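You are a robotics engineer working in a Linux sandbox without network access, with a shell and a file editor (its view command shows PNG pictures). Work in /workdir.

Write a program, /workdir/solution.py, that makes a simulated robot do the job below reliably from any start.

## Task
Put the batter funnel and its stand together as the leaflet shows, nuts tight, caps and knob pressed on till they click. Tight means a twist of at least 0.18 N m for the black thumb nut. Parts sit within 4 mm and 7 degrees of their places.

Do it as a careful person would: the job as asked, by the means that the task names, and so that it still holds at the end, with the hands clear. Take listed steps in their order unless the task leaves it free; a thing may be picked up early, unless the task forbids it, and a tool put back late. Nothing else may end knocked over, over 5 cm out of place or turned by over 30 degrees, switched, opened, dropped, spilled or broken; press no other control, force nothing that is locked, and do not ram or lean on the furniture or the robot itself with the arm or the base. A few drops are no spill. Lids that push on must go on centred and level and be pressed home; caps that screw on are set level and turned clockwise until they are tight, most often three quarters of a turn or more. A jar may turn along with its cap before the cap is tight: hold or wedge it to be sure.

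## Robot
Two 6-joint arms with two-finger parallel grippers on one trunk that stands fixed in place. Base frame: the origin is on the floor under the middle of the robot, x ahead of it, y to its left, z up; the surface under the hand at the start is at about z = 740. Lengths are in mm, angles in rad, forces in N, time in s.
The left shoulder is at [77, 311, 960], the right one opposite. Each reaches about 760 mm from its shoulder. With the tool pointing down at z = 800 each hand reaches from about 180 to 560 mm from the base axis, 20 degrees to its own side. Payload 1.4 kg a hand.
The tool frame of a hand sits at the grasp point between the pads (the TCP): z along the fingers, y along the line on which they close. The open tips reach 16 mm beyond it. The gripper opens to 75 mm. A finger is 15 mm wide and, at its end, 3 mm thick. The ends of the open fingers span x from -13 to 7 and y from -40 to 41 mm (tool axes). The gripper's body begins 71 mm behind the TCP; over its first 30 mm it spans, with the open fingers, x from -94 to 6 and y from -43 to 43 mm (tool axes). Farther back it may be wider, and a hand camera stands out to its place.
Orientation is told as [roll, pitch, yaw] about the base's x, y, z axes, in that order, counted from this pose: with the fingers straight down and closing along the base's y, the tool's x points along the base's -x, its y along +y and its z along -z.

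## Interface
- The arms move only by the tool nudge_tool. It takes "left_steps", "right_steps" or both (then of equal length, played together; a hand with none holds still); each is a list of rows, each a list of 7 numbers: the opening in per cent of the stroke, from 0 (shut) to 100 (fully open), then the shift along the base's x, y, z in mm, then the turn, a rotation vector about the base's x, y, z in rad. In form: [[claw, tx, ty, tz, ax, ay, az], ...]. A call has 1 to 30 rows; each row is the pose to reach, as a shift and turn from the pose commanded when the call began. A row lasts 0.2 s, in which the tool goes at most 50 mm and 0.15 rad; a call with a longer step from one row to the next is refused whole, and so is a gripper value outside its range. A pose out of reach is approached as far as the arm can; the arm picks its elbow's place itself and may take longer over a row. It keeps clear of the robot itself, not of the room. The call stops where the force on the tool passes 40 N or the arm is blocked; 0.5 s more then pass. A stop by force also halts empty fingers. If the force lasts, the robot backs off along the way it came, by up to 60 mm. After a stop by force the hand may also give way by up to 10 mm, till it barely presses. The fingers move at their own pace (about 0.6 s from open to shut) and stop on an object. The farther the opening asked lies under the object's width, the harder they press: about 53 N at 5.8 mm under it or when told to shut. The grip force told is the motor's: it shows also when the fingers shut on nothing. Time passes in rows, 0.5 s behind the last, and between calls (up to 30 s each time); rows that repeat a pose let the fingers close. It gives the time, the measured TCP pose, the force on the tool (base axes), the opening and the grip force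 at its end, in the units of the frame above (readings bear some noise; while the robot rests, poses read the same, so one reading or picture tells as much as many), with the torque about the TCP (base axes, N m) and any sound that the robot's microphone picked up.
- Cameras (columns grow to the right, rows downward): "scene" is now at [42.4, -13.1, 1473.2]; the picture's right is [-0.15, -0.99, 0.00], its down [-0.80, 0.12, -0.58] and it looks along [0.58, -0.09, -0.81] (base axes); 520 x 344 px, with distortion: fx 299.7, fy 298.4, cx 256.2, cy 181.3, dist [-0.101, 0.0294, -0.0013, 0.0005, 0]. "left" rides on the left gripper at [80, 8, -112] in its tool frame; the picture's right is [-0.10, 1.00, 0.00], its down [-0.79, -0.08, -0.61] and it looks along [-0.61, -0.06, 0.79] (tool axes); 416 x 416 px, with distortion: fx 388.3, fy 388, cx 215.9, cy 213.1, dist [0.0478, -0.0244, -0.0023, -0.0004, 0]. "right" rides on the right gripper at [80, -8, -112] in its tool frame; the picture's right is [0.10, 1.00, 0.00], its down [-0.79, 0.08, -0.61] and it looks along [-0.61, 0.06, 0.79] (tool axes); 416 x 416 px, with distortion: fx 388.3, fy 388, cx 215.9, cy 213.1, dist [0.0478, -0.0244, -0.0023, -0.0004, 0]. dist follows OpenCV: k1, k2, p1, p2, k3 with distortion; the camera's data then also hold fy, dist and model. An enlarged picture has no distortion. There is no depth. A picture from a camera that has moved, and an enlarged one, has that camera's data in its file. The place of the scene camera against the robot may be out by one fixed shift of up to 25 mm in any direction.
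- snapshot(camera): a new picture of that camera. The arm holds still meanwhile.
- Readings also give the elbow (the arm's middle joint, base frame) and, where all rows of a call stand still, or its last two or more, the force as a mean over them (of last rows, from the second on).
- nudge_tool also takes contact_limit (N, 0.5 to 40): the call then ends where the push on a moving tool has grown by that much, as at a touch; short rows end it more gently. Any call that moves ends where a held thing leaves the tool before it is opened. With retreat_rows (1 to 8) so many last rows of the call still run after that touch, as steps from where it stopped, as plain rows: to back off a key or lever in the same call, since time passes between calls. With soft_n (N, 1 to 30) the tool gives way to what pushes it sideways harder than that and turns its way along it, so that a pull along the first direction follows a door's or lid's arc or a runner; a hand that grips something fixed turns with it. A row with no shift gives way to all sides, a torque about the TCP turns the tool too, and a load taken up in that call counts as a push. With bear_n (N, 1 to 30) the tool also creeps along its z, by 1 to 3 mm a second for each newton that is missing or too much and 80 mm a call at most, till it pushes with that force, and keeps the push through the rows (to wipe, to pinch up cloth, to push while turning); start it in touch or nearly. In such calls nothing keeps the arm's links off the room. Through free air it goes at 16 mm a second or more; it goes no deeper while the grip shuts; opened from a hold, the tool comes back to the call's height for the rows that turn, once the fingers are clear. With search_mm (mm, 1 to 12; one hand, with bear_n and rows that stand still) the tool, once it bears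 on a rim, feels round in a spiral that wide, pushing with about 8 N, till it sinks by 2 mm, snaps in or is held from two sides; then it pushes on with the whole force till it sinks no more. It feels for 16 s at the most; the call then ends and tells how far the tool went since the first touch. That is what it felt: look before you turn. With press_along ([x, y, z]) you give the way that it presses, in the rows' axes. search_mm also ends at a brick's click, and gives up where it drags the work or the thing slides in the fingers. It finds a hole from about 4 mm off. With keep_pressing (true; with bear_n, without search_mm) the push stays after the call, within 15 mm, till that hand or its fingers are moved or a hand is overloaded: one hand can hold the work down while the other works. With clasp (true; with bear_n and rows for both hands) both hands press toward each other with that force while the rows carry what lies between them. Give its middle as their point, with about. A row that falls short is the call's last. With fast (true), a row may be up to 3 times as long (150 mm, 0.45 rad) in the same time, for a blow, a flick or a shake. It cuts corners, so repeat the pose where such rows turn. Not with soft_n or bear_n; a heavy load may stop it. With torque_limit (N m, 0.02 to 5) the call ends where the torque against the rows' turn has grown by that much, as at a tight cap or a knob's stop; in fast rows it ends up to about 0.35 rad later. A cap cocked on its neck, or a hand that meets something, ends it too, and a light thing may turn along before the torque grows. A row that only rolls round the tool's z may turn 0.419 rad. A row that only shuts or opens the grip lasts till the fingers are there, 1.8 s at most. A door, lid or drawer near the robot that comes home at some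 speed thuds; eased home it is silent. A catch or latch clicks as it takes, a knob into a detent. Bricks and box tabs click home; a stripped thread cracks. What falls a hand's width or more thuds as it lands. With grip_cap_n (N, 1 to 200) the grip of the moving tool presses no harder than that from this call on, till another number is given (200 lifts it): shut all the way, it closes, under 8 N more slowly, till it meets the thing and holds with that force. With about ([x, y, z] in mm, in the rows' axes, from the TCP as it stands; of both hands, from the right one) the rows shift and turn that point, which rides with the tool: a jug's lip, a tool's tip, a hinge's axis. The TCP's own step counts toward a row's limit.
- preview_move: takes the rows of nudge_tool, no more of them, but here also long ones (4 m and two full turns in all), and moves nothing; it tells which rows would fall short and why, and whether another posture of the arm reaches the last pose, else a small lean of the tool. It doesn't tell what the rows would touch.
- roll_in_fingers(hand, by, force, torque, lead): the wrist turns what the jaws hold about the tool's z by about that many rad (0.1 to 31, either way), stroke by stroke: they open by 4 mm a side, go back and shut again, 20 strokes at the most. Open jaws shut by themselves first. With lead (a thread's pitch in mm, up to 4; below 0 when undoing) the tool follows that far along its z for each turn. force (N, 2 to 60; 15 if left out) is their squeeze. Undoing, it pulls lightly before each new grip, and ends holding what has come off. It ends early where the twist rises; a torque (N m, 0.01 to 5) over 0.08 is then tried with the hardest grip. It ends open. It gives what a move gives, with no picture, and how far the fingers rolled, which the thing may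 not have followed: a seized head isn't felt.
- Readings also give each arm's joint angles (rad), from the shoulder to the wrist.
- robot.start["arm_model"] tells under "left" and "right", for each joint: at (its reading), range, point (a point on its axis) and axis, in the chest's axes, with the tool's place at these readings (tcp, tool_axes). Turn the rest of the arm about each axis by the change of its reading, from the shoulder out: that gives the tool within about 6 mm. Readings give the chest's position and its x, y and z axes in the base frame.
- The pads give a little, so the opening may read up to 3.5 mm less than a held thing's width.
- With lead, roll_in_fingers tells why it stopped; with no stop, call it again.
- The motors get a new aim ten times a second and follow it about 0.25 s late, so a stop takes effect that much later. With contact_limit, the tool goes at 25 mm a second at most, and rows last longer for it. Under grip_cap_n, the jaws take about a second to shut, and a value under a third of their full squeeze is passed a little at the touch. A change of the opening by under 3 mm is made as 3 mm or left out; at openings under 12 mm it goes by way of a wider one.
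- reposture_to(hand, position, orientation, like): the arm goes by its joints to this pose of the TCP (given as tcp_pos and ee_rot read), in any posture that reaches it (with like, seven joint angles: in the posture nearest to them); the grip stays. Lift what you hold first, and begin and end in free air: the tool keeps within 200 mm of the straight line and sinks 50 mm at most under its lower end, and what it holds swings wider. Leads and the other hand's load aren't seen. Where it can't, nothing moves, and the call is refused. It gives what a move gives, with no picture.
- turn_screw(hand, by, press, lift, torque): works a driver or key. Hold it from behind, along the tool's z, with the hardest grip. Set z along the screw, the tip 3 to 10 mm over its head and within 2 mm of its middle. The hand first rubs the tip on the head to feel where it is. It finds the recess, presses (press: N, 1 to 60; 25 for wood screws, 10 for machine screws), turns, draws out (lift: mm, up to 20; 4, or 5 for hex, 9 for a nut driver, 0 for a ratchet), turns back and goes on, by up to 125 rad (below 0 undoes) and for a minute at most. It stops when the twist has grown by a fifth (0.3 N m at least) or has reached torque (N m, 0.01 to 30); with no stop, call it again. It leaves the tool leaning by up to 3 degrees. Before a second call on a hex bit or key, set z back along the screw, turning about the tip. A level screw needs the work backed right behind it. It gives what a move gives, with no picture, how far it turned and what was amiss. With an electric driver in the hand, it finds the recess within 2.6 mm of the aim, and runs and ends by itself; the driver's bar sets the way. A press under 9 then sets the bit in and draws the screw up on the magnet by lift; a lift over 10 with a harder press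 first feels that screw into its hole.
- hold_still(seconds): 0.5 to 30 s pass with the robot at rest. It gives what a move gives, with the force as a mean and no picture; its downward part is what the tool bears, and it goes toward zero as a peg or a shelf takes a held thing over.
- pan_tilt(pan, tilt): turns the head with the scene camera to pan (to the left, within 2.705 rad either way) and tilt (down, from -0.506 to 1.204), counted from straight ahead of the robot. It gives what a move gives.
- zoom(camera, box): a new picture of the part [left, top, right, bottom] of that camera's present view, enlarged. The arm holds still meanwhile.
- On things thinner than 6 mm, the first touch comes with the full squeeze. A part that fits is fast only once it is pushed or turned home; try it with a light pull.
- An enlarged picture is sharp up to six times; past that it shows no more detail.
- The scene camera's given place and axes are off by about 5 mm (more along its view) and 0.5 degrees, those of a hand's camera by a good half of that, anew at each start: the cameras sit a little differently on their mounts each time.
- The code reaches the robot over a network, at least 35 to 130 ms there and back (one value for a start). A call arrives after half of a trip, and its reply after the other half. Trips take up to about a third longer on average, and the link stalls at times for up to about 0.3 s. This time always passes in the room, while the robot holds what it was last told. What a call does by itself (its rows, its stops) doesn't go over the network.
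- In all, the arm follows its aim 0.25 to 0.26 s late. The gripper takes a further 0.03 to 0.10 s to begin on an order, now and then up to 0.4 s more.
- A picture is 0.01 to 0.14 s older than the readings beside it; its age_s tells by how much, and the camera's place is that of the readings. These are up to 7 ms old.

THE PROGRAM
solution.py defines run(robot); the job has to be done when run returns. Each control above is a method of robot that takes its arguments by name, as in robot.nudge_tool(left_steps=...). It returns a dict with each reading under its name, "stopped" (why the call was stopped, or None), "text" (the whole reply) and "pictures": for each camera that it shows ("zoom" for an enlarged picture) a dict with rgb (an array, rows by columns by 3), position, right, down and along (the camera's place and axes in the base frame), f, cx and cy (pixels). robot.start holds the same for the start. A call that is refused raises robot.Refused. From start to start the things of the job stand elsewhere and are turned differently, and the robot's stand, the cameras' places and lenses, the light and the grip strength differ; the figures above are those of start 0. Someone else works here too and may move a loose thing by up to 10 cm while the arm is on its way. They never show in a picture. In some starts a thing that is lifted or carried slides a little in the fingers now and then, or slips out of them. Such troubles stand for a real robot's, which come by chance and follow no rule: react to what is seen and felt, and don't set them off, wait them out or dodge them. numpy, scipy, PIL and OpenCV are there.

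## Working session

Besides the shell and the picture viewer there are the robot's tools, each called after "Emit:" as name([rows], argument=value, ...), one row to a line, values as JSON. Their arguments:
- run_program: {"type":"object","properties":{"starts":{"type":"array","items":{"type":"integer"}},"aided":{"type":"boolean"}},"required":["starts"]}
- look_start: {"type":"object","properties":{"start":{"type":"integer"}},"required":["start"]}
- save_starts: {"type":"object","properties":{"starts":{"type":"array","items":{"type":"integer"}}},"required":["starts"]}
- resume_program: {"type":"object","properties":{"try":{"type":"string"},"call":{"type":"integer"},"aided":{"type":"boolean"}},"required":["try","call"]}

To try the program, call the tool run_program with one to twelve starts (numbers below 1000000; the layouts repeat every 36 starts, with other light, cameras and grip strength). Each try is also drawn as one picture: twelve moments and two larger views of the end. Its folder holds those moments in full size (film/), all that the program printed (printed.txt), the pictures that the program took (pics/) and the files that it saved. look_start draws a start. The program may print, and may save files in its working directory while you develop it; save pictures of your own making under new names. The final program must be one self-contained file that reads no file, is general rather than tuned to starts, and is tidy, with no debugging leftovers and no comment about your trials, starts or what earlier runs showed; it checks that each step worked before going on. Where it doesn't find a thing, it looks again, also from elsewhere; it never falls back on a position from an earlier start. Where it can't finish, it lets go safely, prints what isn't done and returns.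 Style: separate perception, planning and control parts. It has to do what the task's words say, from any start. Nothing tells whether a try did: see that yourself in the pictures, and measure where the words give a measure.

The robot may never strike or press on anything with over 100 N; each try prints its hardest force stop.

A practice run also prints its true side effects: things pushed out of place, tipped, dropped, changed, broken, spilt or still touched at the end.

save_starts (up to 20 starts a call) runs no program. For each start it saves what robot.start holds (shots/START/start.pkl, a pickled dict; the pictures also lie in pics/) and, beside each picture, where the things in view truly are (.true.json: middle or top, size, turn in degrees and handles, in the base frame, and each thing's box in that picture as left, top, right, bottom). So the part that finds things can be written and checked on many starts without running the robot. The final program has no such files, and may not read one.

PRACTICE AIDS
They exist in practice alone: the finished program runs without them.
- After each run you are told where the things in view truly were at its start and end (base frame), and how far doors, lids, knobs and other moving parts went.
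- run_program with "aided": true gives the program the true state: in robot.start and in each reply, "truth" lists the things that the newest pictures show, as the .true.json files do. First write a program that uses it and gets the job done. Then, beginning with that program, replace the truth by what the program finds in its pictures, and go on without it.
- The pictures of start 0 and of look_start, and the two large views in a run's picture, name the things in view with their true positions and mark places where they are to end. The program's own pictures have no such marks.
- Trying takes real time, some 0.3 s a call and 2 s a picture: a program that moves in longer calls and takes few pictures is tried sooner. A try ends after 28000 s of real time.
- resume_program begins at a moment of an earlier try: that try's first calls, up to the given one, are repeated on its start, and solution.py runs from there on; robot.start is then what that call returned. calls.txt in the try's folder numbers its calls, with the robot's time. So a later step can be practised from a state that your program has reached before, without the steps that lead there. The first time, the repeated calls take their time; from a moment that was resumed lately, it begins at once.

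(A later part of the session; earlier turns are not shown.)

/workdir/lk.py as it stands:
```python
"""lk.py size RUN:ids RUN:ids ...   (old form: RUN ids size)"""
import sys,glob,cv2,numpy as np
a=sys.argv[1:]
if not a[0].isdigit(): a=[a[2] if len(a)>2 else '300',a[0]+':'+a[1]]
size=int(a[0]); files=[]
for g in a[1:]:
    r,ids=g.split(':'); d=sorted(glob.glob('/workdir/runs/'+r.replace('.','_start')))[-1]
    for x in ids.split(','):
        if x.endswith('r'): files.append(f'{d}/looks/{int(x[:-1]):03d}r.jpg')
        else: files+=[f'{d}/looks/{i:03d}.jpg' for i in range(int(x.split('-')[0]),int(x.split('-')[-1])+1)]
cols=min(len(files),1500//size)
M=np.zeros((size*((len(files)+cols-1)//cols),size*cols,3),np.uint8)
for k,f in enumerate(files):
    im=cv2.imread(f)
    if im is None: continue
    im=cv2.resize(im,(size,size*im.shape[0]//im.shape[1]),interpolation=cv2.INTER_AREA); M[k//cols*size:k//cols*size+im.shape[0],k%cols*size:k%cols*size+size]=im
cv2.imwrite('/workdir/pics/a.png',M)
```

```bash
cd /workdir && for s in 81 83 89 93 94 96 106; do grep CHECKPOINT runs/052_start$s/log.txt | tail -1; done; echo; grep -n "" runs/052_start82/log.txt | sed -n '/===== left thumb nut/,/\[811/p' | cut -d: -f2- | grep -v "steer" | cut -c1-170 | head -50; echo; sed -n '/===== right leg/,/\[436/p' runs/052_start97/log.txt | cut -c1-170 | head -70
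```

```text
[1161 1512s] CHECKPOINT end real 3131 cpu 154
[1262 1551s] CHECKPOINT end real 3136 cpu 192
[1009 1380s] CHECKPOINT end real 2940 cpu 141
[1242 1591s] CHECKPOINT end real 3180 cpu 125
[1422 1770s] CHECKPOINT end real 3494 cpu 184
[2378 2351s] CHECKPOINT t real 5478 cpu 226
[1248 1623s] CHECKPOINT end real 3252 cpu 142

[769 762s] ===== left thumb nut
[770 762s] look 310 head 0.91 s0.3 PLATE:0.90/423/0.1 BOARD:0.93/58/0.0
[771 762s] look 311 head 0.65 s0.8 thumb nut:0.65/198/0.7
[772 762s] look 312 head 0.67 s0.2 thumb nut:0.67/197/0.1
[772 762s] plan thumb nut left 8.67 80.0 39.0 1 True [-150.6 -321.   759. ] 0.0
[773 762s] TEXT left hand out of reach, approached as far as the arm can: row 20 (row 20: the arm would meet the robot's body; short by 3.0 mm and 0.017 rad)
[774 769s] ident 313 l thumb nut no [-150.9 -321.4  759. ] [nut 0 e0.73 c-0.22 g0.02 m4091] [nut 90 e0.60 c-0.27 g0.00 m-672]
[774 769s] CHECKPOINT t real 1526 cpu 111
[774 769s] TROUBLE left thumb nut it isn't where it was seen
[775 769s] look 314 head 0.88 s0.5 PLATE:0.86/306/0.0 BOARD:1.00/70/0.0
[776 769s] look 315 head 0.72 s0.5 thumb nut:0.72/64/0.5
[780 786s] look 316 head 0.93 s0.2 PLATE:0.92/423/0.0 BOARD:1.00/70/0.0
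[781 786s] look 317 head 0.65 s0.5 thumb nut:0.65/198/0.5
[782 786s] look 318 head 0.93 s0.4 knob:0.93/81/0.1
[798 786s] ident 319 head thumb nut OK [-150.6 -320.9  759.1] [nut 0 e0.67 c0.73 g2.62 m2333] [nut 179 e0.45 c0.70 g2.16 m1763]
[799 786s] ident 320 head thumb nut no [-172.2  -72.8  752.7] [nut 90 e0.27 c0.26 g1.11 m782.5] [nut 90 e0.27 c0.28 g1.09 m774.4]
[803 795s] ident 321 r thumb nut OK [-152.2 -320.9  759.5] [nut 1 e0.51 c0.67 g2.32 m8252] [nut 179 e0.43 c0.65 g1.83 m5535]
[804 795s] ident 322 r thumb nut no [-169.7 -393.2  750.4] [nut 65 e0.62 c0.41 g1.52 m3000] [nut 90 e0.46 c0.06 g1.27 m-125.5]
[804 795s] plan thumb nut left 8.67 80.0 39.0 1 True [-152.7 -321.   759.2] 1.0
[805 802s] CHECKPOINT t real 1568 cpu 122
[805 802s] TROUBLE left thumb nut the left arm has no free way
[806 802s] look 323 head 0.93 s0.2 PLATE:0.92/423/0.0 BOARD:1.00/70/0.0
[807 802s] look 324 head 0.63 s0.1 thumb nut:0.63/198/0.0
[808 802s] look 325 head 0.65 s1.4 thumb nut:0.65/197/1.9
[808 802s] plan thumb nut left 8.45 80.0 39.0 1 True [-150.8 -320.9  759.2] 1.0
[808 802s] CHECKPOINT t real 1576 cpu 126
[808 802s] TROUBLE left thumb nut the left arm has no free way
[809 802s] look 326 head 0.93 s0.1 PLATE:0.92/423/0.0 BOARD:1.00/70/0.0
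[810 802s] look 327 head 0.64 s0.1 thumb nut:0.64/198/0.0
[811 802s] look 328 head 0.65 s0.1 thumb nut:0.65/197/0.0

[345 366s] ===== right leg
[346 366s] look 171 head 0.87 s0.7 PLATE:0.85/327/0.1 BOARD:1.00/53/0.1
[347 366s] look 172 head 0.00 s0.0 leg:0.00/0/0.0
[348 366s] look 173 head 0.81 s0.2 carrier ring:0.81/261/0.1
[349 366s] look 174 head 0.71 s0.7 funnel:0.71/253/0.5
[350 366s] look 175 head 0.98 s0.1 valve rod:0.98/213/0.2
[351 366s] look 176 head 0.00 s0.0 bridge:0.00/0/0.0
[351 366s] plan leg left 6.12 30.0 26 1 True [125.9 385.3 827.4] 0.0
[353 371s] ident 177 l leg OK [125.7 386.6 828.9] [leg 1 e0.93 c1.00 g0.79 m0.9705]
[355 374s] steer left [-0.3  0.2  2.2  4.  -3.1 -0.9] 1
[356 374s] look 178 l 0.95 s0.8 leg:0.95/200/0.6
[359 377s] steer left [ 0.2  0.  -1.4  4.7 18.8 -2.3] 3
[360 378s] steer left [ 0.   0.8 -0.  -0.6 -2.3  7.5] 0
[361 379s] grip 10.8 26.5
[363 380s] look 179 l 0.97 s0.6 leg:0.97/141/0.4
[367 394s] look 180 r 0.87 s1.5 PLATE:0.87/384/3.1
[368 394s] jolt 0.57 0.91
[368 394s] look 181 l 0.91 s1.8 leg:0.91/96/7.5 PLATE:0.00/0/0.0
[369 394s] look 182 r 0.78 s3.3 leg:0.86/144/2.0 PLATE:0.76/559/0.4
[372 397s] STOPPED stopped in row 1 (left hand): the arm was blocked; the commanded pose is now the measured one
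[372 398s] CHECKPOINT t real 865 cpu 102
[372 398s] TROUBLE right leg stopped in row 1 (left hand): the arm was blocked; the commanded pose is now the measured one
[375 401s] look 183 r 0.81 s1.2 PLATE:0.81/382/1.4
[376 401s] look 184 l 0.76 s1.4 leg:0.70/124/1.0 PLATE:1.00/30/0.5
[377 401s] look 185 r 0.61 s2.0 leg:0.16/179/1.1 PLATE:0.76/511/0.3
[378 403s] steer left [-0.1 -0.6  1.6 -3.8 -1.7 -0. ] 0
[379 403s] jolt 0.64 0.79
[379 403s] look 186 l 0.83 s2.9 leg:0.79/132/8.3 PLATE:1.00/36/0.8
[380 403s] look 187 r 0.91 s3.3 leg:0.91/170/9.0 PLATE:0.90/515/0.5
[385 408s] steer left [-0.1  0.3  0.7 17.6  2.6 -2.1] 4
[386 410s] entered [ 2.5 -6.2 24.7  0. ]
[390 413s] steer left [-0.4  3.2 -2.2  8.7 -1.  13.4] 2
[391 413s] jolt 0.55 0.77
[391 413s] look 188 l 0.77 s0.9 leg:0.77/110/5.3 PLATE:0.00/0/0.0
[392 413s] look 189 r 0.86 s2.0 leg:0.90/187/2.3 PLATE:0.85/484/0.1
[397 418s] steer left [ 0.7  0.2  0.7 13.1  8.3 -5.3] 4
[398 419s] entered [ 2.9 -4.2 23.5  0. ]
[401 422s] steer left [ 0.  -0.2  0.3  9.9  9.6 -0.2] 2
[402 422s] jolt 0.55 0.78
[402 422s] look 190 l 0.78 s1.0 leg:0.78/123/5.9 PLATE:0.00/0/0.1
[403 422s] look 191 r 0.86 s2.7 leg:0.90/189/3.2 PLATE:0.84/475/0.1
[407 424s] TEXT left hand out of reach, approached as far as the arm can: row 1 (row 1: the arm would meet the robot's body; short by 21.0 mm and 0.035 rad)
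[408 425s] TEXT left hand out of reach, approached as far as the arm can: row 1 (row 1: the arm would meet the robot's body; short by 29.0 mm and 0.07 rad)
[408 426s] steer left [   5.3   -5.2   21.2 -113.5  -84.8   -0. ] 4
[409 426s] TEXT left hand out of reach, approached as far as the arm can: row 2 (row 2: the arm would meet the robot's body; short by 7.0 mm and 0.017 rad)
[409 427s] entered [-3.4  4.2  4.7  0.1]
[410 427s] TEXT left hand out of reach, approached as far as the arm can: row 4 (row 4: the arm would meet the robot's body; short by 12.0 mm and 0.035 rad)
[411 429s] jolt 0.44 0.98
[411 429s] look 192 l 0.98 s3.0 leg:0.98/150/19.2 PLATE:0.00/0/0.3
[412 429s] look 193 r 0.79 s3.4 leg:0.96/219/5.1 PLATE:0.73/553/0.1
[412 429s] down [-17.7  28.5 -11.8   0.3] [5.3, -9.5, 30.3]
[416 433s] jolt 0.17 0.46
[416 433s] look 194 l 0.46 s4.3 leg:0.46/24/19.5 PLATE:0.00/0/0.1
[417 433s] look 195 r 0.63 s1.1 leg:0.27/308/3.4 PLATE:0.79/695/0.1
[417 433s] verify right leg [-47.2  76.1  -4.6   0.9]
[417 433s] CHECKPOINT t real 968 cpu 105
[417 433s] TROUBLE right leg it doesn't sit right
[421 448s] look 196 r 0.87 s0.5 PLATE:0.87/324/0.7
[424 454s] look 197 l 0.88 s1.7 PLATE:0.88/262/1.0
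[425 454s] look 198 r 0.17 s2.2 leg:0.08/318/1.8 PLATE:0.29/233/0.3
[426 454s] look 199 l 0.73 s1.7 leg:0.00/0/0.7 PLATE:0.73/52/0.5
[427 454s] look 200 r 0.69 s2.5 leg:0.51/243/1.0 PLATE:0.80/401/0.7
[428 454s] look 201 l 0.66 s1.5 leg:0.47/110/0.6 PLATE:0.73/313/0.2
[428 454s] verify right leg [-47.3  76.8  -5.2   1. ]
[429 454s] look 202 head 0.91 s0.4 PLATE:0.91/171/0.1 BOARD:0.00/0/0.0
[430 454s] jolt 0.67 0.98
[430 454s] look 203 head 0.98 s1.5 leg:0.98/40/3.9
[431 454s] look 204 head 0.91 s0.4 carrier ring:0.91/443/0.0
[432 454s] look 205 head 0.00 s0.0 funnel:0.00/0/0.0
[433 454s] look 206 head 0.00 s0.0 valve rod:0.00/0/0.0
```

```bash
cd /workdir && sed -n '/===== right leg/,/\[497/p' runs/052_start92/log.txt | cut -c1-170 | head -50; echo; sed -n '/===== left thumb nut/,/\[1220/p' runs/052_start96/log.txt | grep -v "steer" | cut -c1-150 | head -70
```

```text
[442 415s] ===== right leg
[443 415s] look 214 head 0.65 s2.8 PLATE:0.77/442/0.6 BOARD:0.31/149/0.1
[444 415s] look 215 head 0.00 s0.0 leg:0.00/0/0.0
[445 415s] look 216 head 0.76 s0.5 carrier ring:0.76/644/0.1
[446 415s] look 217 head 0.00 s0.0 funnel:0.00/0/0.0
[447 415s] look 218 head 0.79 s0.2 valve rod:0.79/69/0.1
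[448 415s] look 219 head 1.00 s0.1 bridge:1.00/52/0.1
[452 425s] ident 220 l leg OK [221.7  95.7 748. ] [leg 90 e0.53 c0.45 g0.99 m0.5118]
[453 425s] look 221 head 0.71 s1.7 PLATE:0.76/527/0.1 BOARD:0.60/247/0.3
[454 425s] look 222 head 0.59 s0.6 leg:0.59/168/0.7
[455 425s] look 223 head 0.83 s0.4 carrier ring:0.83/426/0.1
[456 425s] look 224 head 0.66 s0.4 funnel:0.66/352/0.4
[457 425s] look 225 head 0.96 s0.2 valve rod:0.96/208/0.3
[458 425s] look 226 head 0.98 s0.2 bridge:0.98/337/0.3
[458 425s] CHECKPOINT t real 969 cpu 127
[458 425s] TROUBLE right leg no hand can bring it to its place
[459 425s] look 227 head 0.70 s1.6 PLATE:0.76/527/0.1 BOARD:0.59/246/0.3
[460 425s] look 228 head 0.58 s0.2 leg:0.58/168/0.1
[461 425s] look 229 head 0.84 s0.2 carrier ring:0.84/422/0.1
[462 425s] look 230 head 0.68 s0.4 funnel:0.68/352/0.4
[463 425s] look 231 head 0.96 s0.2 valve rod:0.96/208/0.3
[464 425s] look 232 head 0.97 s0.2 bridge:0.97/336/0.2
[466 430s] ident 233 l leg OK [219.5  93.3 750.2] [leg 90 e0.54 c0.44 g0.98 m0.5061]
[467 430s] look 234 head 0.71 s1.5 PLATE:0.77/527/0.1 BOARD:0.58/246/0.3
[468 430s] look 235 head 0.57 s0.9 leg:0.57/169/1.3
[469 430s] look 236 head 0.82 s0.2 carrier ring:0.82/446/0.1
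[470 430s] look 237 head 0.67 s0.3 funnel:0.67/352/0.2
[471 430s] look 238 head 0.96 s0.2 valve rod:0.96/208/0.3
[472 430s] look 239 head 0.99 s0.1 bridge:0.99/336/0.1
[472 430s] plan leg left 21.57 48.0 19 1 False [218.9  94.2 750.7] 90.0
[474 436s] ident 240 l leg OK [222.7  92.7 752.9] [leg 92 e0.44 c0.45 g0.97 m0.464]
[476 438s] steer left [-0.3  0.7  0.8  6.8  5.7  4.1] 1
[477 438s] jolt 0.19 0.61
[477 438s] look 241 l 0.61 s2.8 leg:0.61/343/7.7
[482 442s] steer left [  0.9  -0.1   5.1 -10.8 -24.4   8.4] 4
[484 444s] steer left [-0.   0.2  0.6 -2.   5.  -2.9] 1
[485 446s] grip 0.0 1.9
[488 449s] CHECKPOINT t real 997 cpu 130
[488 449s] TROUBLE right leg the fingers missed it
[489 449s] look 242 head 0.72 s1.5 PLATE:0.79/527/0.1 BOARD:0.58/248/0.3
[490 449s] jolt 0.41 0.63
[490 449s] look 243 head 0.63 s3.8 leg:0.63/157/11.8
[491 449s] look 244 head 0.83 s0.5 carrier ring:0.83/544/0.2
[492 449s] look 245 head 0.67 s0.4 funnel:0.67/352/0.3
[493 449s] look 246 head 0.95 s0.2 valve rod:0.95/208/0.3
[494 449s] look 247 head 0.99 s0.1 bridge:0.99/336/0.1
[494 449s] plan leg left 11.06 44.0 18 0.6 True [225.2  93.  750.8] 89.0
[497 459s] ident 248 l leg no [223.6  95.  748.9] [leg 88 e0.35 c0.36 g0.44 m0.3692]

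[1019 1021s] ===== left thumb nut
[1020 1021s] look 374 head 0.92 s0.2 PLATE:0.92/407/0.0 BOARD:1.00/24/0.0
[1021 1021s] look 375 head 0.00 s0.0 thumb nut:0.00/0/0.0
[1022 1021s] look 376 head 0.00 s0.0 thumb nut:0.00/0/0.0
[1022 1021s] plan thumb nut right 7.45 30.0 39.0 1 True [-114.7 -330.6  759. ] 0.0
[1024 1027s] ident 377 r thumb nut OK [-115.9 -330.8  760. ] [nut 1 e0.50 c0.80 g3.69 m8905] [nut 179 e0.50 c0.75 g2.81 m5979]
[1027 1030s] look 378 r 0.53 s1.7 thumb nut:0.53/636/1.0
[1032 1035s] grip 24.8 49.8
[1034 1036s] look 379 r 0.60 s0.6 thumb nut:0.60/503/0.1
[1038 1049s] look 380 l 0.93 s1.1 PLATE:0.93/103/2.5
[1039 1049s] look 381 r 0.80 s1.8 thumb nut:0.69/351/0.2 carrier ring:0.90/72/0.7 bridge:0.93/240/0.5
[1040 1049s] look 382 l 0.87 s3.1 thumb nut:0.86/126/2.9 carrier ring:0.85/304/1.9 bridge:0.90/362/1.9
[1045 1053s] look 383 r 0.81 s3.1 thumb nut:0.70/374/0.1 carrier ring:0.88/73/2.2 bridge:0.94/273/2.1
[1046 1053s] jolt 0.69 0.81
[1046 1053s] look 384 l 0.85 s2.9 thumb nut:0.81/138/1.1 carrier ring:0.91/294/0.5 bridge:0.82/368/0.5
[1050 1057s] entered [ 1.8  0.2 15.7  0. ]
[1054 1060s] look 385 r 0.81 s2.0 thumb nut:0.70/371/0.2 carrier ring:0.86/75/1.1 bridge:0.93/271/1.1
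[1055 1060s] look 386 l 0.88 s2.0 thumb nut:0.77/136/0.6 carrier ring:0.92/294/0.6 bridge:0.88/371/0.5
[1061 1066s] entered [ 0.8 -0.9  9.3  0. ]
[1064 1068s] look 387 r 0.74 s3.5 thumb nut:0.71/372/0.1 carrier ring:0.44/78/2.2 bridge:0.86/276/2.3
[1065 1068s] look 388 l 0.86 s2.8 thumb nut:0.85/124/0.5 carrier ring:0.79/299/0.5 bridge:0.91/367/0.6
[1071 1074s] entered [ 1.2  1.7 10.5  0. ]
[1076 1077s] look 389 r 0.80 s3.2 thumb nut:0.71/363/0.0 carrier ring:0.81/79/1.7 bridge:0.92/264/1.6
[1077 1077s] look 390 l 0.83 s2.9 thumb nut:0.80/131/0.6 carrier ring:0.78/296/0.5 bridge:0.88/360/0.3
[1081 1082s] entered [-2.5 -1.2  8.1  0. ]
[1083 1082s] look 391 r 0.79 s1.8 thumb nut:0.70/414/0.1 carrier ring:0.90/39/0.8 bridge:0.91/301/0.8
[1084 1082s] look 392 l 0.87 s2.9 thumb nut:0.81/142/0.2 carrier ring:0.87/324/0.7 bridge:0.89/344/0.6
[1084 1082s] down [0.7 0.2 6.8 0. ] [-1.6, -1.2, 2.4]
[1088 1087s] look 393 r 0.68 s1.7 thumb nut:0.53/429/0.6 carrier ring:0.96/47/0.8 bridge:0.91/235/0.8
[1089 1087s] look 394 l 0.83 s2.9 thumb nut:0.74/434/0.9 carrier ring:0.88/319/0.6 bridge:0.89/334/0.7
[1089 1087s] verify left thumb nut [0.7 0.3 7.1 0. ]
[1089 1087s] arc left 9 1.05
[1093 1098s] look 395 l 0.85 s3.0 thumb nut:0.80/339/2.1 carrier ring:1.00/20/2.4 bridge:0.88/359/2.4
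[1098 1109s] stroke False 9 False 0.03 24.8 [-3.6, -0.2, 0.6]
[1099 1111s] nut 0 [0.7 0.4 6.6 0. ]
[1101 1115s] look 396 l 0.89 s1.6 thumb nut:0.82/346/0.8 carrier ring:0.78/18/1.4 bridge:0.96/340/1.4
[1104 1123s] stroke False 9 False 0.08 24.8 [-3.3, 0.4, -0.4]
[1105 1124s] nut 1 [0.7 0.3 6.  0. ]
[1107 1129s] look 397 l 0.87 s1.8 thumb nut:0.83/308/1.3 carrier ring:0.65/17/1.8 bridge:0.92/340/1.8
[1110 1138s] stroke False 9 False 0.08 24.4 [-2.6, 0.4, 0.5]
[1111 1139s] nut 2 [0.7 0.3 5.5 0. ]
[1113 1144s] look 398 l 0.90 s2.3 thumb nut:0.87/308/0.5 carrier ring:0.88/16/1.3 bridge:0.93/345/1.4
[1115 1152s] stroke False 9 False 0.09 24.4 [-1.1, -0.3, 0.0]
[1116 1153s] nut 3 [0.7 0.2 5.  0. ]
[1118 1157s] look 399 l 0.89 s2.3 thumb nut:0.83/353/0.2 carrier ring:0.86/14/1.1 bridge:0.95/350/1.2
[1121 1166s] stroke False 9 False 0.12 24.4 [-7.1, 0.1, -0.6]
[1122 1167s] nut 4 [0.7 0.1 4.6 0. ]
[1124 1172s] look 400 l 0.86 s1.2 thumb nut:0.81/312/0.9 carrier ring:1.00/12/1.2 bridge:0.91/348/1.2
[1126 1180s] stroke False 9 False 0.11 24.1 [-8.6, 1.3, -1.4]
[1127 1181s] nut 5 [0.7 0.2 4.1 0. ]
[1129 1185s] look 401 l 0.87 s2.3 thumb nut:0.81/313/1.8 carrier ring:0.83/12/0.8 bridge:0.92/351/1.2
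[1132 1194s] stroke False 9 False 0.15 24.4 [-6.8, 1.6, -0.5]
[1133 1195s] nut 6 [0.6 0.4 3.7 0. ]
[1135 1199s] look 402 l 0.85 s2.7 thumb nut:0.75/317/1.3 carrier ring:0.53/16/1.2 bridge:0.97/333/1.5
[1138 1207s] stroke False 9 False 0.08 24.4 [-1.8, 0.0, -0.6]
[1139 1209s] nut 7 [0.6 0.6 2.9 0. ]
[1141 1213s] look 403 l 0.85 s1.2 thumb nut:0.79/319/1.2 carrier ring:0.46/13/0.5 bridge:0.93/341/0.6
[1144 1221s] stroke False 9 False 0.06 24.4 [-6.2, 1.9, 0.6]
[1145 1222s] nut 8 [0.5 0.6 2.5 0. ]
[1147 1226s] look 404 l 0.90 s2.6 thumb nut:0.85/359/1.9 carrier ring:0.00/8/1.0 bridge:0.96/351/1.3
[1151 1238s] stroke False 9 False 0.07 24.4 [-5.6, 1.1, -0.2]
[1152 1239s] nut 9 [0.8 0.3 2.6 0. ]
[1154 1243s] look 405 l 0.89 s2.1 thumb nut:0.84/316/1.5 carrier ring:0.00/8/0.6 bridge:0.95/346/0.9
[1158 1253s] stroke False 9 False 0.05 24.4 [-0.6, 0.5, -0.5]
[1159 1254s] nut 10 [0.8 0.1 2.1 0. ]
[1161 1258s] look 406 l 0.84 s2.5 thumb nut:0.71/265/3.2 carrier ring:0.00/8/1.0 bridge:0.94/342/0.8
[1166 1269s] stroke False 9 False 0.05 24.4 [-7.1, 1.6, 0.4]
[1167 1271s] nut 11 [ 0.7 -0.   1.9  0. ]
[1169 1275s] look 407 l 0.90 s1.6 thumb nut:0.83/322/1.8 carrier ring:0.00/0/1.1 bridge:0.95/361/1.3
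[1174 1286s] stroke False 9 False 0.09 24.4 [-7.6, 1.3, 0.5]
```

```bash
cd /workdir && echo 92; sed -n '/===== far leg/,/===== left leg/p' runs/052_start92/log.txt | grep -v "head 0\.\|head 1\." | cut -c1-150 | head -48; echo 96; sed -n '/^\[1182/,/^\[1240/p' runs/052_start96/log.txt | grep -v steer | cut -c1-140 | head -50; grep -h "TEXT\|STOPPED" runs/052_start96/log.txt | cut -c1-140 | head -8; echo flat; grep -h " plan [a-z]" runs/052_start*/log.txt | grep -v rescue | awk '{for(i=1;i<=NF;i++) if($i=="left"||$i=="right"){ if($(i+2)>58) print; break}}' | cut -c1-110 | sort -u -k4,7 | head -14
```

```text
92
[257 243s] ===== far leg
[265 243s] plan leg left 6.15 41.0 26 1 True [124.5 328.5 827.9] 1.0
[267 248s] ident 138 l leg OK [126.4 330.5 828.5] [leg 1 e0.90 c1.00 g0.57 m0.9358]
[269 251s] steer left [ -0.5   0.8   0.1 -15.6   3.8  -8.7] 1
[270 251s] look 139 l 0.95 s6.3 leg:0.95/168/2.8
[273 254s] steer left [ 0.1 -0.3  0.5 -8.  11.9 -6.2] 3
[276 256s] steer left [-0.8 -0.2 -0.3  8.4  3.9  3.6] 1
[277 258s] grip 11.0 24.9
[279 259s] look 140 l 0.93 s0.6 leg:0.93/137/1.0
[284 273s] look 141 r 0.84 s2.2 PLATE:0.84/438/4.1
[285 273s] look 142 l 0.94 s0.6 leg:0.94/180/0.8 PLATE:0.00/0/0.0
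[286 273s] look 143 r 0.64 s2.1 leg:0.32/159/0.4 PLATE:0.81/303/0.2
[288 275s] steer left [-0.2  0.7  1.3 -2.4  1.   7.3] 1
[289 275s] look 144 l 0.99 s0.7 leg:0.99/155/0.1 PLATE:0.00/0/0.0
[290 275s] jolt 0.35 0.54
[290 275s] look 145 r 0.74 s2.7 leg:0.54/145/15.8 PLATE:0.83/322/0.2
[295 280s] steer left [ 1.1 -0.1  0.3 -3.4 -2.4 -1.4] 4
[296 281s] entered [-1.8  1.7 17.5  0. ]
[298 282s] jolt 0.6 0.92
[298 282s] look 146 l 0.92 s1.6 leg:0.92/170/10.4 PLATE:0.00/0/0.1
[299 282s] look 147 r 0.81 s3.9 leg:0.78/204/7.6 PLATE:0.83/281/0.2
[299 282s] down [ 20.6 -17.4   7.9   0.3] [0.9, 0.2, 3.9]
[301 285s] look 148 l 0.77 s4.5 leg:0.72/182/2.5 PLATE:1.00/46/3.0
[302 285s] look 149 r 0.80 s4.5 leg:0.84/206/2.6 PLATE:0.78/287/0.4
[302 285s] down [ 16.8 -17.1   5.5   0.2] [-5.6, 5.0, 1.8]
[304 287s] look 150 l 0.90 s5.5 leg:0.88/211/1.4 PLATE:0.96/83/3.4
[305 287s] look 151 r 0.80 s3.0 leg:0.85/203/1.5 PLATE:0.76/241/0.4
[305 287s] down [ 13.7 -13.8   4.1   0.1] [-8.8, 5.9, 1.3]
[305 287s] CHECKPOINT t real 710 cpu 84
[305 287s] TROUBLE far leg a pose is out of reach
[306 292s] set down leg [ 50.  340.  827.6] 10.0 0
[307 292s] look 152 l 0.78 s3.4 leg:0.78/163/5.5
[309 294s] steer left [-0.3 -0.1 -0.2  4.3  1.8 -1.3] 1
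[313 299s] CHECKPOINT t real 734 cpu 84
[313 299s] TROUBLE far leg this grip doesn't reach its place
[338 308s] ident 175 head leg no [125.1 328.  828.1] [leg 0 e0.07 c0.00 g0.81 m0.06716]
[339 308s] ident 176 head leg no [126.4 323.1 828. ] [leg 2 e0.14 c0.00 g0.93 m0.1408]
[355 308s] ident 177 head leg no
[356 308s] ident 178 head leg no [-137.1  -76.5  828. ] [leg 1 e0.27 c0.00 g1.02 m0.2711] [leg 90 e0.36 c0.05 g1.00 m0.1966]
[357 308s] ident 179 head leg no [  89.6 -145.2  828.2] [leg 1 e0.37 c0.00 g0.96 m0.3705] [leg 90 e0.62 c-0.04 g0.88 m0.2768]
[358 308s] ident 180 head leg no [ 51.6 330.  759.8] [leg 88 e0.96 c0.31 g0.56 m0.6097] [leg 92 e0.65 c0.23 g0.60 m0.4219]
[359 308s] ident 181 head leg OK [224.5  95.6 746.3] [leg 90 e0.66 c0.41 g0.95 m0.5109] [leg 91 e0.62 c0.40 g0.97 m0.4873]
[360 308s] ident 182 head leg no [ 212.6 -100.9  751.1] [leg 92 e0.84 c0.18 g0.94 m0.4867] [leg 89 e0.81 c0.13 g0.96 m0.4512]
[360 308s] plan leg left 6.15 41.0 26 1 True [124.2 386.8 827.9] 1.0
[362 345s] ident 183 l leg OK [126.3 383.2 828.5] [leg 1 e0.85 c1.00 g0.62 m0.8825]
[366 349s] steer left [ -0.4  -0.   -1.2  -4.9 -19.8   2.4] 3
[367 349s] look 184 l 0.96 s1.9 leg:0.96/168/1.0
[367 349s] steer left [  0.4   0.4  -1.2  -4.  -17.9   1.7] 0
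96
[1182 1303s] stroke False 9 False 0.12 24.4 [-5.2, 1.2, 0.8]
[1183 1305s] nut 13 [ 0.6 -0.1  1.4  0. ]
[1185 1309s] look 409 l 0.91 s2.4 thumb nut:0.84/331/2.5 carrier ring:0.00/0/2.5 bridge:0.97/348/2.7
[1188 1318s] stroke False 9 False -0.04 24.4 [-1.3, 0.1, 0.5]
[1189 1319s] nut 14 [ 0.6 -0.1  0.7  0. ]
[1191 1324s] look 410 l 0.91 s2.6 thumb nut:0.86/333/3.2 carrier ring:0.00/0/0.9 bridge:0.96/369/0.5
[1196 1334s] stroke False 9 False 0.11 24.4 [-7.0, 1.9, -1.3]
[1197 1335s] nut 15 [ 0.6 -0.1  0.2  0. ]
[1199 1339s] look 411 l 0.78 s2.6 thumb nut:0.81/277/2.5 carrier ring:0.00/3/2.1 bridge:0.77/279/2.0
[1201 1340s] TEXT heard: pop
[1203 1345s] CHECKPOINT t real 2598 cpu 141
[1203 1345s] TROUBLE left thumb nut the fingers missed it
[1209 1359s] look 412 r 0.90 s0.8 PLATE:0.00/10/1.9
[1212 1365s] look 413 l 0.85 s4.2 PLATE:0.85/140/4.9
[1213 1365s] look 414 r 0.61 s3.6 thumb nut:0.65/476/5.4 carrier ring:0.61/66/2.8 bridge:0.53/293/2.6
[1214 1365s] jolt 0.28 0.88
[1214 1365s] look 415 l 0.60 s5.4 thumb nut:0.88/427/10.5 carrier ring:0.42/186/6.7 bridge:0.46/611/6.5
[1214 1365s] verify left thumb nut [ 3.3  4.7 -1.   0. ]
[1215 1365s] jolt 0.52 0.86
[1215 1365s] look 416 head 0.87 s0.7 PLATE:0.86/394/6.3 BOARD:1.00/32/0.2
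[1216 1365s] look 417 head 0.00 s0.0 thumb nut:0.00/0/0.0
[1217 1365s] look 418 head 0.00 s0.0 thumb nut:0.00/0/0.0
[1217 1365s] plan thumb nut left 7.69 90.0 39.0 1 True [ 12.1  81.5 945. ] 1.0
[1220 1378s] ident 419 l thumb nut no
[1220 1378s] CHECKPOINT t real 2628 cpu 146
[1220 1378s] TROUBLE left thumb nut it isn't where it was seen
[1221 1378s] look 420 head 0.92 s0.4 PLATE:0.92/395/0.0 BOARD:1.00/22/0.0
[1222 1378s] look 421 head 0.71 s0.1 thumb nut:0.71/192/0.0
[1224 1384s] look 422 head 0.92 s0.3 PLATE:0.91/395/0.0 BOARD:0.98/64/0.0
[1225 1384s] look 423 head 0.71 s0.1 thumb nut:0.71/192/0.0
[1226 1384s] look 424 head 0.92 s0.3 knob:0.92/64/0.1
[1242 1384s] ident 425 head thumb nut no [-22.1  -3.5 773. ] [nut 0 e0.34 c0.29 g0.86 m644.9] [nut 91 e0.47 c-0.01 g0.74 m498.6]
[1243 1384s] ident 426 head thumb nut no [ -7.4  24.2 778.7] [nut 92 e0.69 c0.13 g0.29 m209.8]
[1244 1384s] ident 427 head thumb nut no [198.2  82.8 746.8] [nut 1 e0.41 c0.41 g0.82 m646.8] [nut 89 e0.46 c-0.39 g1.08 m643.5]
[1245 1384s] ident 428 head thumb nut no [200.5  77.2 752.6] [nut 89 e0.49 c-0.20 g1.01 m647.4] [nut 90 e0.51 c-0.18 g0.99 m638.1]
[1246 1384s] ident 429 head thumb nut no [-24.9  -5.4 778.7] [nut 91 e0.49 c-0.20 g0.58 m368.7] [nut 90 e0.49 c-0.07 g0.49 m327.4]
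[1247 1384s] ident 430 head thumb nut no [-170.7  -10.   752.7] [nut 90 e0.20 c0.20 g0.99 m675.2] [nut 90 e0.20 c0.11 g0.76 m508.4]
[1248 1384s] ident 431 head thumb nut no [-171.2  -88.5  752.7] [nut 90 e0.25 c0.18 g0.92 m632.4] [nut 90 e0.17 c0.09 g0.73 m476.9]
[1249 1384s] ident 432 head thumb nut no [-171.   -28.7  752.7] [nut 90 e0.18 c0.19 g0.82 m555.7] [nut 90 e0.22 c0.15 g0.59 m397]
[1250 1384s] ident 433 head thumb nut no [-169.5  401.3  752.2] [nut 134 e0.28 c-0.08 g0.67 m413.6] [nut 91 e0.36 c0.09 g0.56 m385.9]
[1251 1384s] ident 434 head thumb nut no [-170.5  369.5  752.7] [nut 90 e0.24 c0.18 g0.91 m623.1] [nut 133 e0.30 c-0.11 g0.70 m427]
[1252 1384s] ident 435 head thumb nut no [-170.8  317.6  752.7] [nut 90 e0.20 c0.17 g0.85 m572.1] [nut 91 e0.25 c0.01 g0.56 m365.6]
[1253 1384s] ident 436 head thumb nut no [-161.4 -382.9  752.9] [nut 90 e0.38 c0.16 g1.05 m731.7] [nut 135 e0.38 c-0.07 g1.01 m636.4]
[1256 1405s] ident 437 r thumb nut no [-172.6 -371.7  749.1] [nut 63 e0.62 c0.07 g0.31 m3012] [nut 117 e0.57 c0.35 g1.32 m2450]
[1257 1405s] ident 438 r thumb nut no [-170.2 -296.1  754.3] [nut 117 e0.40 c-0.11 g1.08 m1391] [nut 89 e0.13 c0.16 g0.93 m-2137]
[1258 1405s] ident 439 r thumb nut no [-172.5 -368.4  749. ] [nut 63 e0.60 c0.05 g0.31 m3089] [nut 118 e0.36 c0.30 g1.29 m1206]
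[1263 1419s] ident 440 l thumb nut OK [-166.   -26.7  754.9] [nut 112 e0.60 c0.58 g1.91 m5137] [nut 90 e0.15 c0.34 g1.41 m-1211]
[1264 1419s] ident 441 l thumb nut no [-169.3   29.2  751.7] [nut 66 e0.38 c0.56 g1.34 m2224] [nut 113 e0.56 c0.08 g0.95 m2140]
[1264 1419s] plan thumb nut right 7.37 30.0 39.0 1 True [-145.7 -277.5  759.1] 0.0
[1266 1426s] ident 442 r thumb nut OK [-145.4 -276.6  759.5] [nut 1 e0.54 c0.80 g3.61 m9061] [nut 179 e0.51 c0.75 g2.77 m6134]
[668 643s] TEXT heard: snap
[709 693s] TEXT heard: snap
[786 786s] TEXT heard: snap
[1201 1340s] TEXT heard: pop
flat
[725 714s] plan bridge right 11.53 60.0 40 1 True [ -58.2 -299.9  764.4] 0.0
[697 690s] plan bridge right 8.23 60.0 40 1 True [ -48.2 -298.1  765. ] 0.0
[657 631s] plan cap right 13.31 67.0 32.0 1 True [-92.8 179.7 761. ] 87.0
[268 297s] plan narrow nozzle left 8.88 nan 36.0 1 True [ 50.  220.  763.2] 0.0
[1217 1365s] plan thumb nut left 7.69 90.0 39.0 1 True [ 12.1  81.5 945. ] 1.0
[808 802s] plan thumb nut left 8.45 80.0 39.0 1 True [-150.8 -320.9  759.2] 1.0
[811 802s] plan thumb nut left 8.46 80.0 39.0 1 True [-150.8 -320.9  759.3] 0.0
[817 802s] plan thumb nut left 8.47 80.0 39.0 1 True [-150.8 -320.8  759.3] 0.0
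[829 802s] plan thumb nut left 8.48 80.0 39.0 1 True [-150.8 -320.8  759.4] 0.0
[772 762s] plan thumb nut left 8.67 80.0 39.0 1 True [-150.6 -321.   759. ] 0.0
[601 586s] plan valve rod right 6.67 60.0 21 1 True [ 115.9 -155.1  832.1] 0.0
```

```bash
cd /workdir && echo 104; sed -n '/===== valve rod/,/^\[1060/p' runs/052_start104/log.txt | grep "ident\|plan\|TROUBLE\|grip\|set down" | cut -c1-150 | head -44; echo 83; sed -n '/===== cap on the far/,/^\[480/p' runs/052_start83/log.txt | grep "plan\|TROUBLE\|set down" | cut -c1-130; grep -h "would meet" runs/052_start*/log.txt | wc -l; python3 lk.py 300 052.97:180-183,186,191 052.92:220,240 052.104:352-353 >/dev/null 2>&1
```

```text
104
[790 761s] plan valve rod right 6.15 40.0 21 1 True [ 114.3 -154.7  833.7] 0.0
[793 765s] ident 360 r valve rod OK [ 113.9 -156.6  831.9] [rod 1 e1.00 c1.00 g0.33 m1.04]
[803 774s] grip 6.0 28.1
[806 778s] TROUBLE valve rod stopped in row 6 (right hand): the held thing left the tool; the commanded pose is now the measured one
[820 788s] ident 371 head valve rod no [ 111.8 -155.8  833.2] [rod 1 e0.16 c0.00 g0.89 m0.1565]
[821 788s] ident 372 head valve rod no [ 102.9 -162.   832.1] [rod 11 e0.20 c0.00 g0.89 m0.2]
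[837 788s] ident 373 head valve rod OK [ -17.1 -174.8  764.4] [rod 88 e0.50 c1.00 g1.01 m0.719] [rod 90 e0.43 c0.98 g1.01 m0.674]
[838 788s] ident 374 head valve rod no [189.9 192.7 754. ] [rod 83 e0.63 c0.12 g1.00 m0.3616] [rod 91 e0.60 c0.08 g1.01 m0.3256]
[838 788s] plan valve rod right 16.69 2.0 21 1 False [ -17.1 -174.8  764.4] 88.0
[840 826s] ident 375 r valve rod OK [ -19.3 -176.2  761.3] [rod 92 e0.92 c0.77 g0.99 m0.8812]
[843 826s] plan valve rod left 12.28 12.0 21 1 True [ -19.2 -176.1  761.4] 92.0
[847 838s] ident 379 l valve rod no [ -17.3 -181.3  763.3] [rod 92 e0.90 c0.33 g0.37 m0.6439]
[847 838s] TROUBLE valve rod it isn't where it was seen
[858 848s] ident 388 head valve rod no [ 112.  -155.8  833.3] [rod 1 e0.14 c0.00 g0.88 m0.1449]
[859 848s] ident 389 head valve rod no [ 106.2 -161.4  833.4] [rod 4 e0.24 c0.00 g0.88 m0.2418]
[875 848s] ident 390 head valve rod OK [ -17.9 -174.8  764.1] [rod 89 e0.50 c1.00 g1.02 m0.7222] [rod 90 e0.44 c0.98 g1.01 m0.6787]
[876 848s] ident 391 head valve rod no [190.7 191.9 753.4] [rod 84 e0.63 c0.13 g0.99 m0.3689] [rod 91 e0.63 c0.09 g1.01 m0.3475]
[876 848s] plan valve rod right 16.71 1.0 21 1 False [ -17.9 -174.8  764.1] 89.0
[878 884s] ident 392 r valve rod OK [ -19.4 -176.3  760.8] [rod 92 e0.92 c0.77 g0.99 m0.882]
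[881 884s] plan valve rod left 12.6 12.0 21 1 True [ -19.4 -176.2  760.9] 92.0
[885 897s] ident 396 l valve rod no [ -17.5 -181.6  762.7] [rod 92 e0.89 c0.35 g0.33 m0.6446]
[885 897s] TROUBLE valve rod it isn't where it was seen
[896 907s] ident 405 head valve rod no [ 112.1 -155.9  833.4] [rod 2 e0.17 c0.00 g0.88 m0.1661]
[897 907s] ident 406 head valve rod no [ 107.3 -162.3  833.3] [rod 5 e0.22 c0.00 g0.88 m0.2174]
[913 907s] ident 407 head valve rod OK [ -17.2 -174.9  764.2] [rod 88 e0.50 c1.00 g1.01 m0.7188] [rod 91 e0.41 c0.81 g1.01 m0.5849]
[914 907s] ident 408 head valve rod no [190.9 192.1 753.1] [rod 83 e0.62 c0.13 g0.99 m0.363] [rod 91 e0.63 c0.09 g1.01 m0.3459]
[914 907s] plan valve rod right 16.74 2.0 21 1 False [ -17.2 -174.9  764.2] 88.0
[916 944s] ident 409 r valve rod OK [ -19.3 -176.3  761. ] [rod 92 e0.93 c0.79 g0.99 m0.893]
[919 944s] plan valve rod left 12.47 12.0 21 1 True [ -19.2 -176.2  761.2] 92.0
[923 957s] ident 413 l valve rod no [ -17.6 -181.5  762.1] [rod 91 e0.89 c0.34 g0.30 m0.6404]
[923 957s] TROUBLE valve rod it isn't where it was seen
[934 966s] ident 422 head valve rod no [ 112.3 -156.   833.5] [rod 2 e0.16 c0.00 g0.88 m0.1552]
[935 966s] ident 423 head valve rod no [ 106.3 -161.4  833.5] [rod 3 e0.20 c0.08 g0.92 m0.2024]
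[951 966s] ident 424 head valve rod OK [ -18.3 -175.5  761.8] [rod 92 e0.51 c1.00 g1.02 m0.7259] [rod 91 e0.42 c0.82 g1.01 m0.5951]
[952 966s] ident 425 head valve rod no [190.1 192.5 754. ] [rod 83 e0.64 c0.12 g1.00 m0.3643] [rod 92 e0.60 c0.09 g1.00 m0.3297]
[952 966s] plan valve rod right 17.88 2.0 21 1 False [ -18.3 -175.5  761.8] 92.0
[954 997s] ident 426 r valve rod OK [ -19.1 -176.5  760.8] [rod 92 e0.92 c0.78 g0.98 m0.888]
[963 1006s] grip 6.0 28.9
[966 1010s] set down valve rod [   0.  -300.   762.6] 90.0 1
[976 1016s] plan valve rod right 9.37 30.0 21 1 True [   0.  -300.   762.6] 90.0
[978 1023s] ident 433 r valve rod OK [  -0.9 -299.   761.7] [rod 89 e0.63 c0.49 g0.43 m0.5865]
[986 1031s] grip 5.8 28.1
[989 1036s] TROUBLE valve rod stopped in row 13 (right hand): the held thing left the tool; the commanded pose is now the measured one
[1002 1044s] ident 444 head valve rod no [ 112.1 -155.8  833.5] [rod 1 e0.15 c0.03 g0.89 m0.1515]
83
[424 407s] plan cap right 15.32 30.0 32.0 1 True [-40.4 159.  758.8] 0.0
[438 438s] set down cap [   0.  -180.   758.9] 0.0 0
[447 445s] TROUBLE cap on the far leg this grip doesn't reach its place
[454 445s] plan cap right 15.28 30.0 32.0 1 True [   2.8 -181.7  759.1] 1.0
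[468 458s] set down cap [   0.  -180.   758.9] 0.0 0
[476 465s] TROUBLE cap on the far leg this grip doesn't reach its place
11
```

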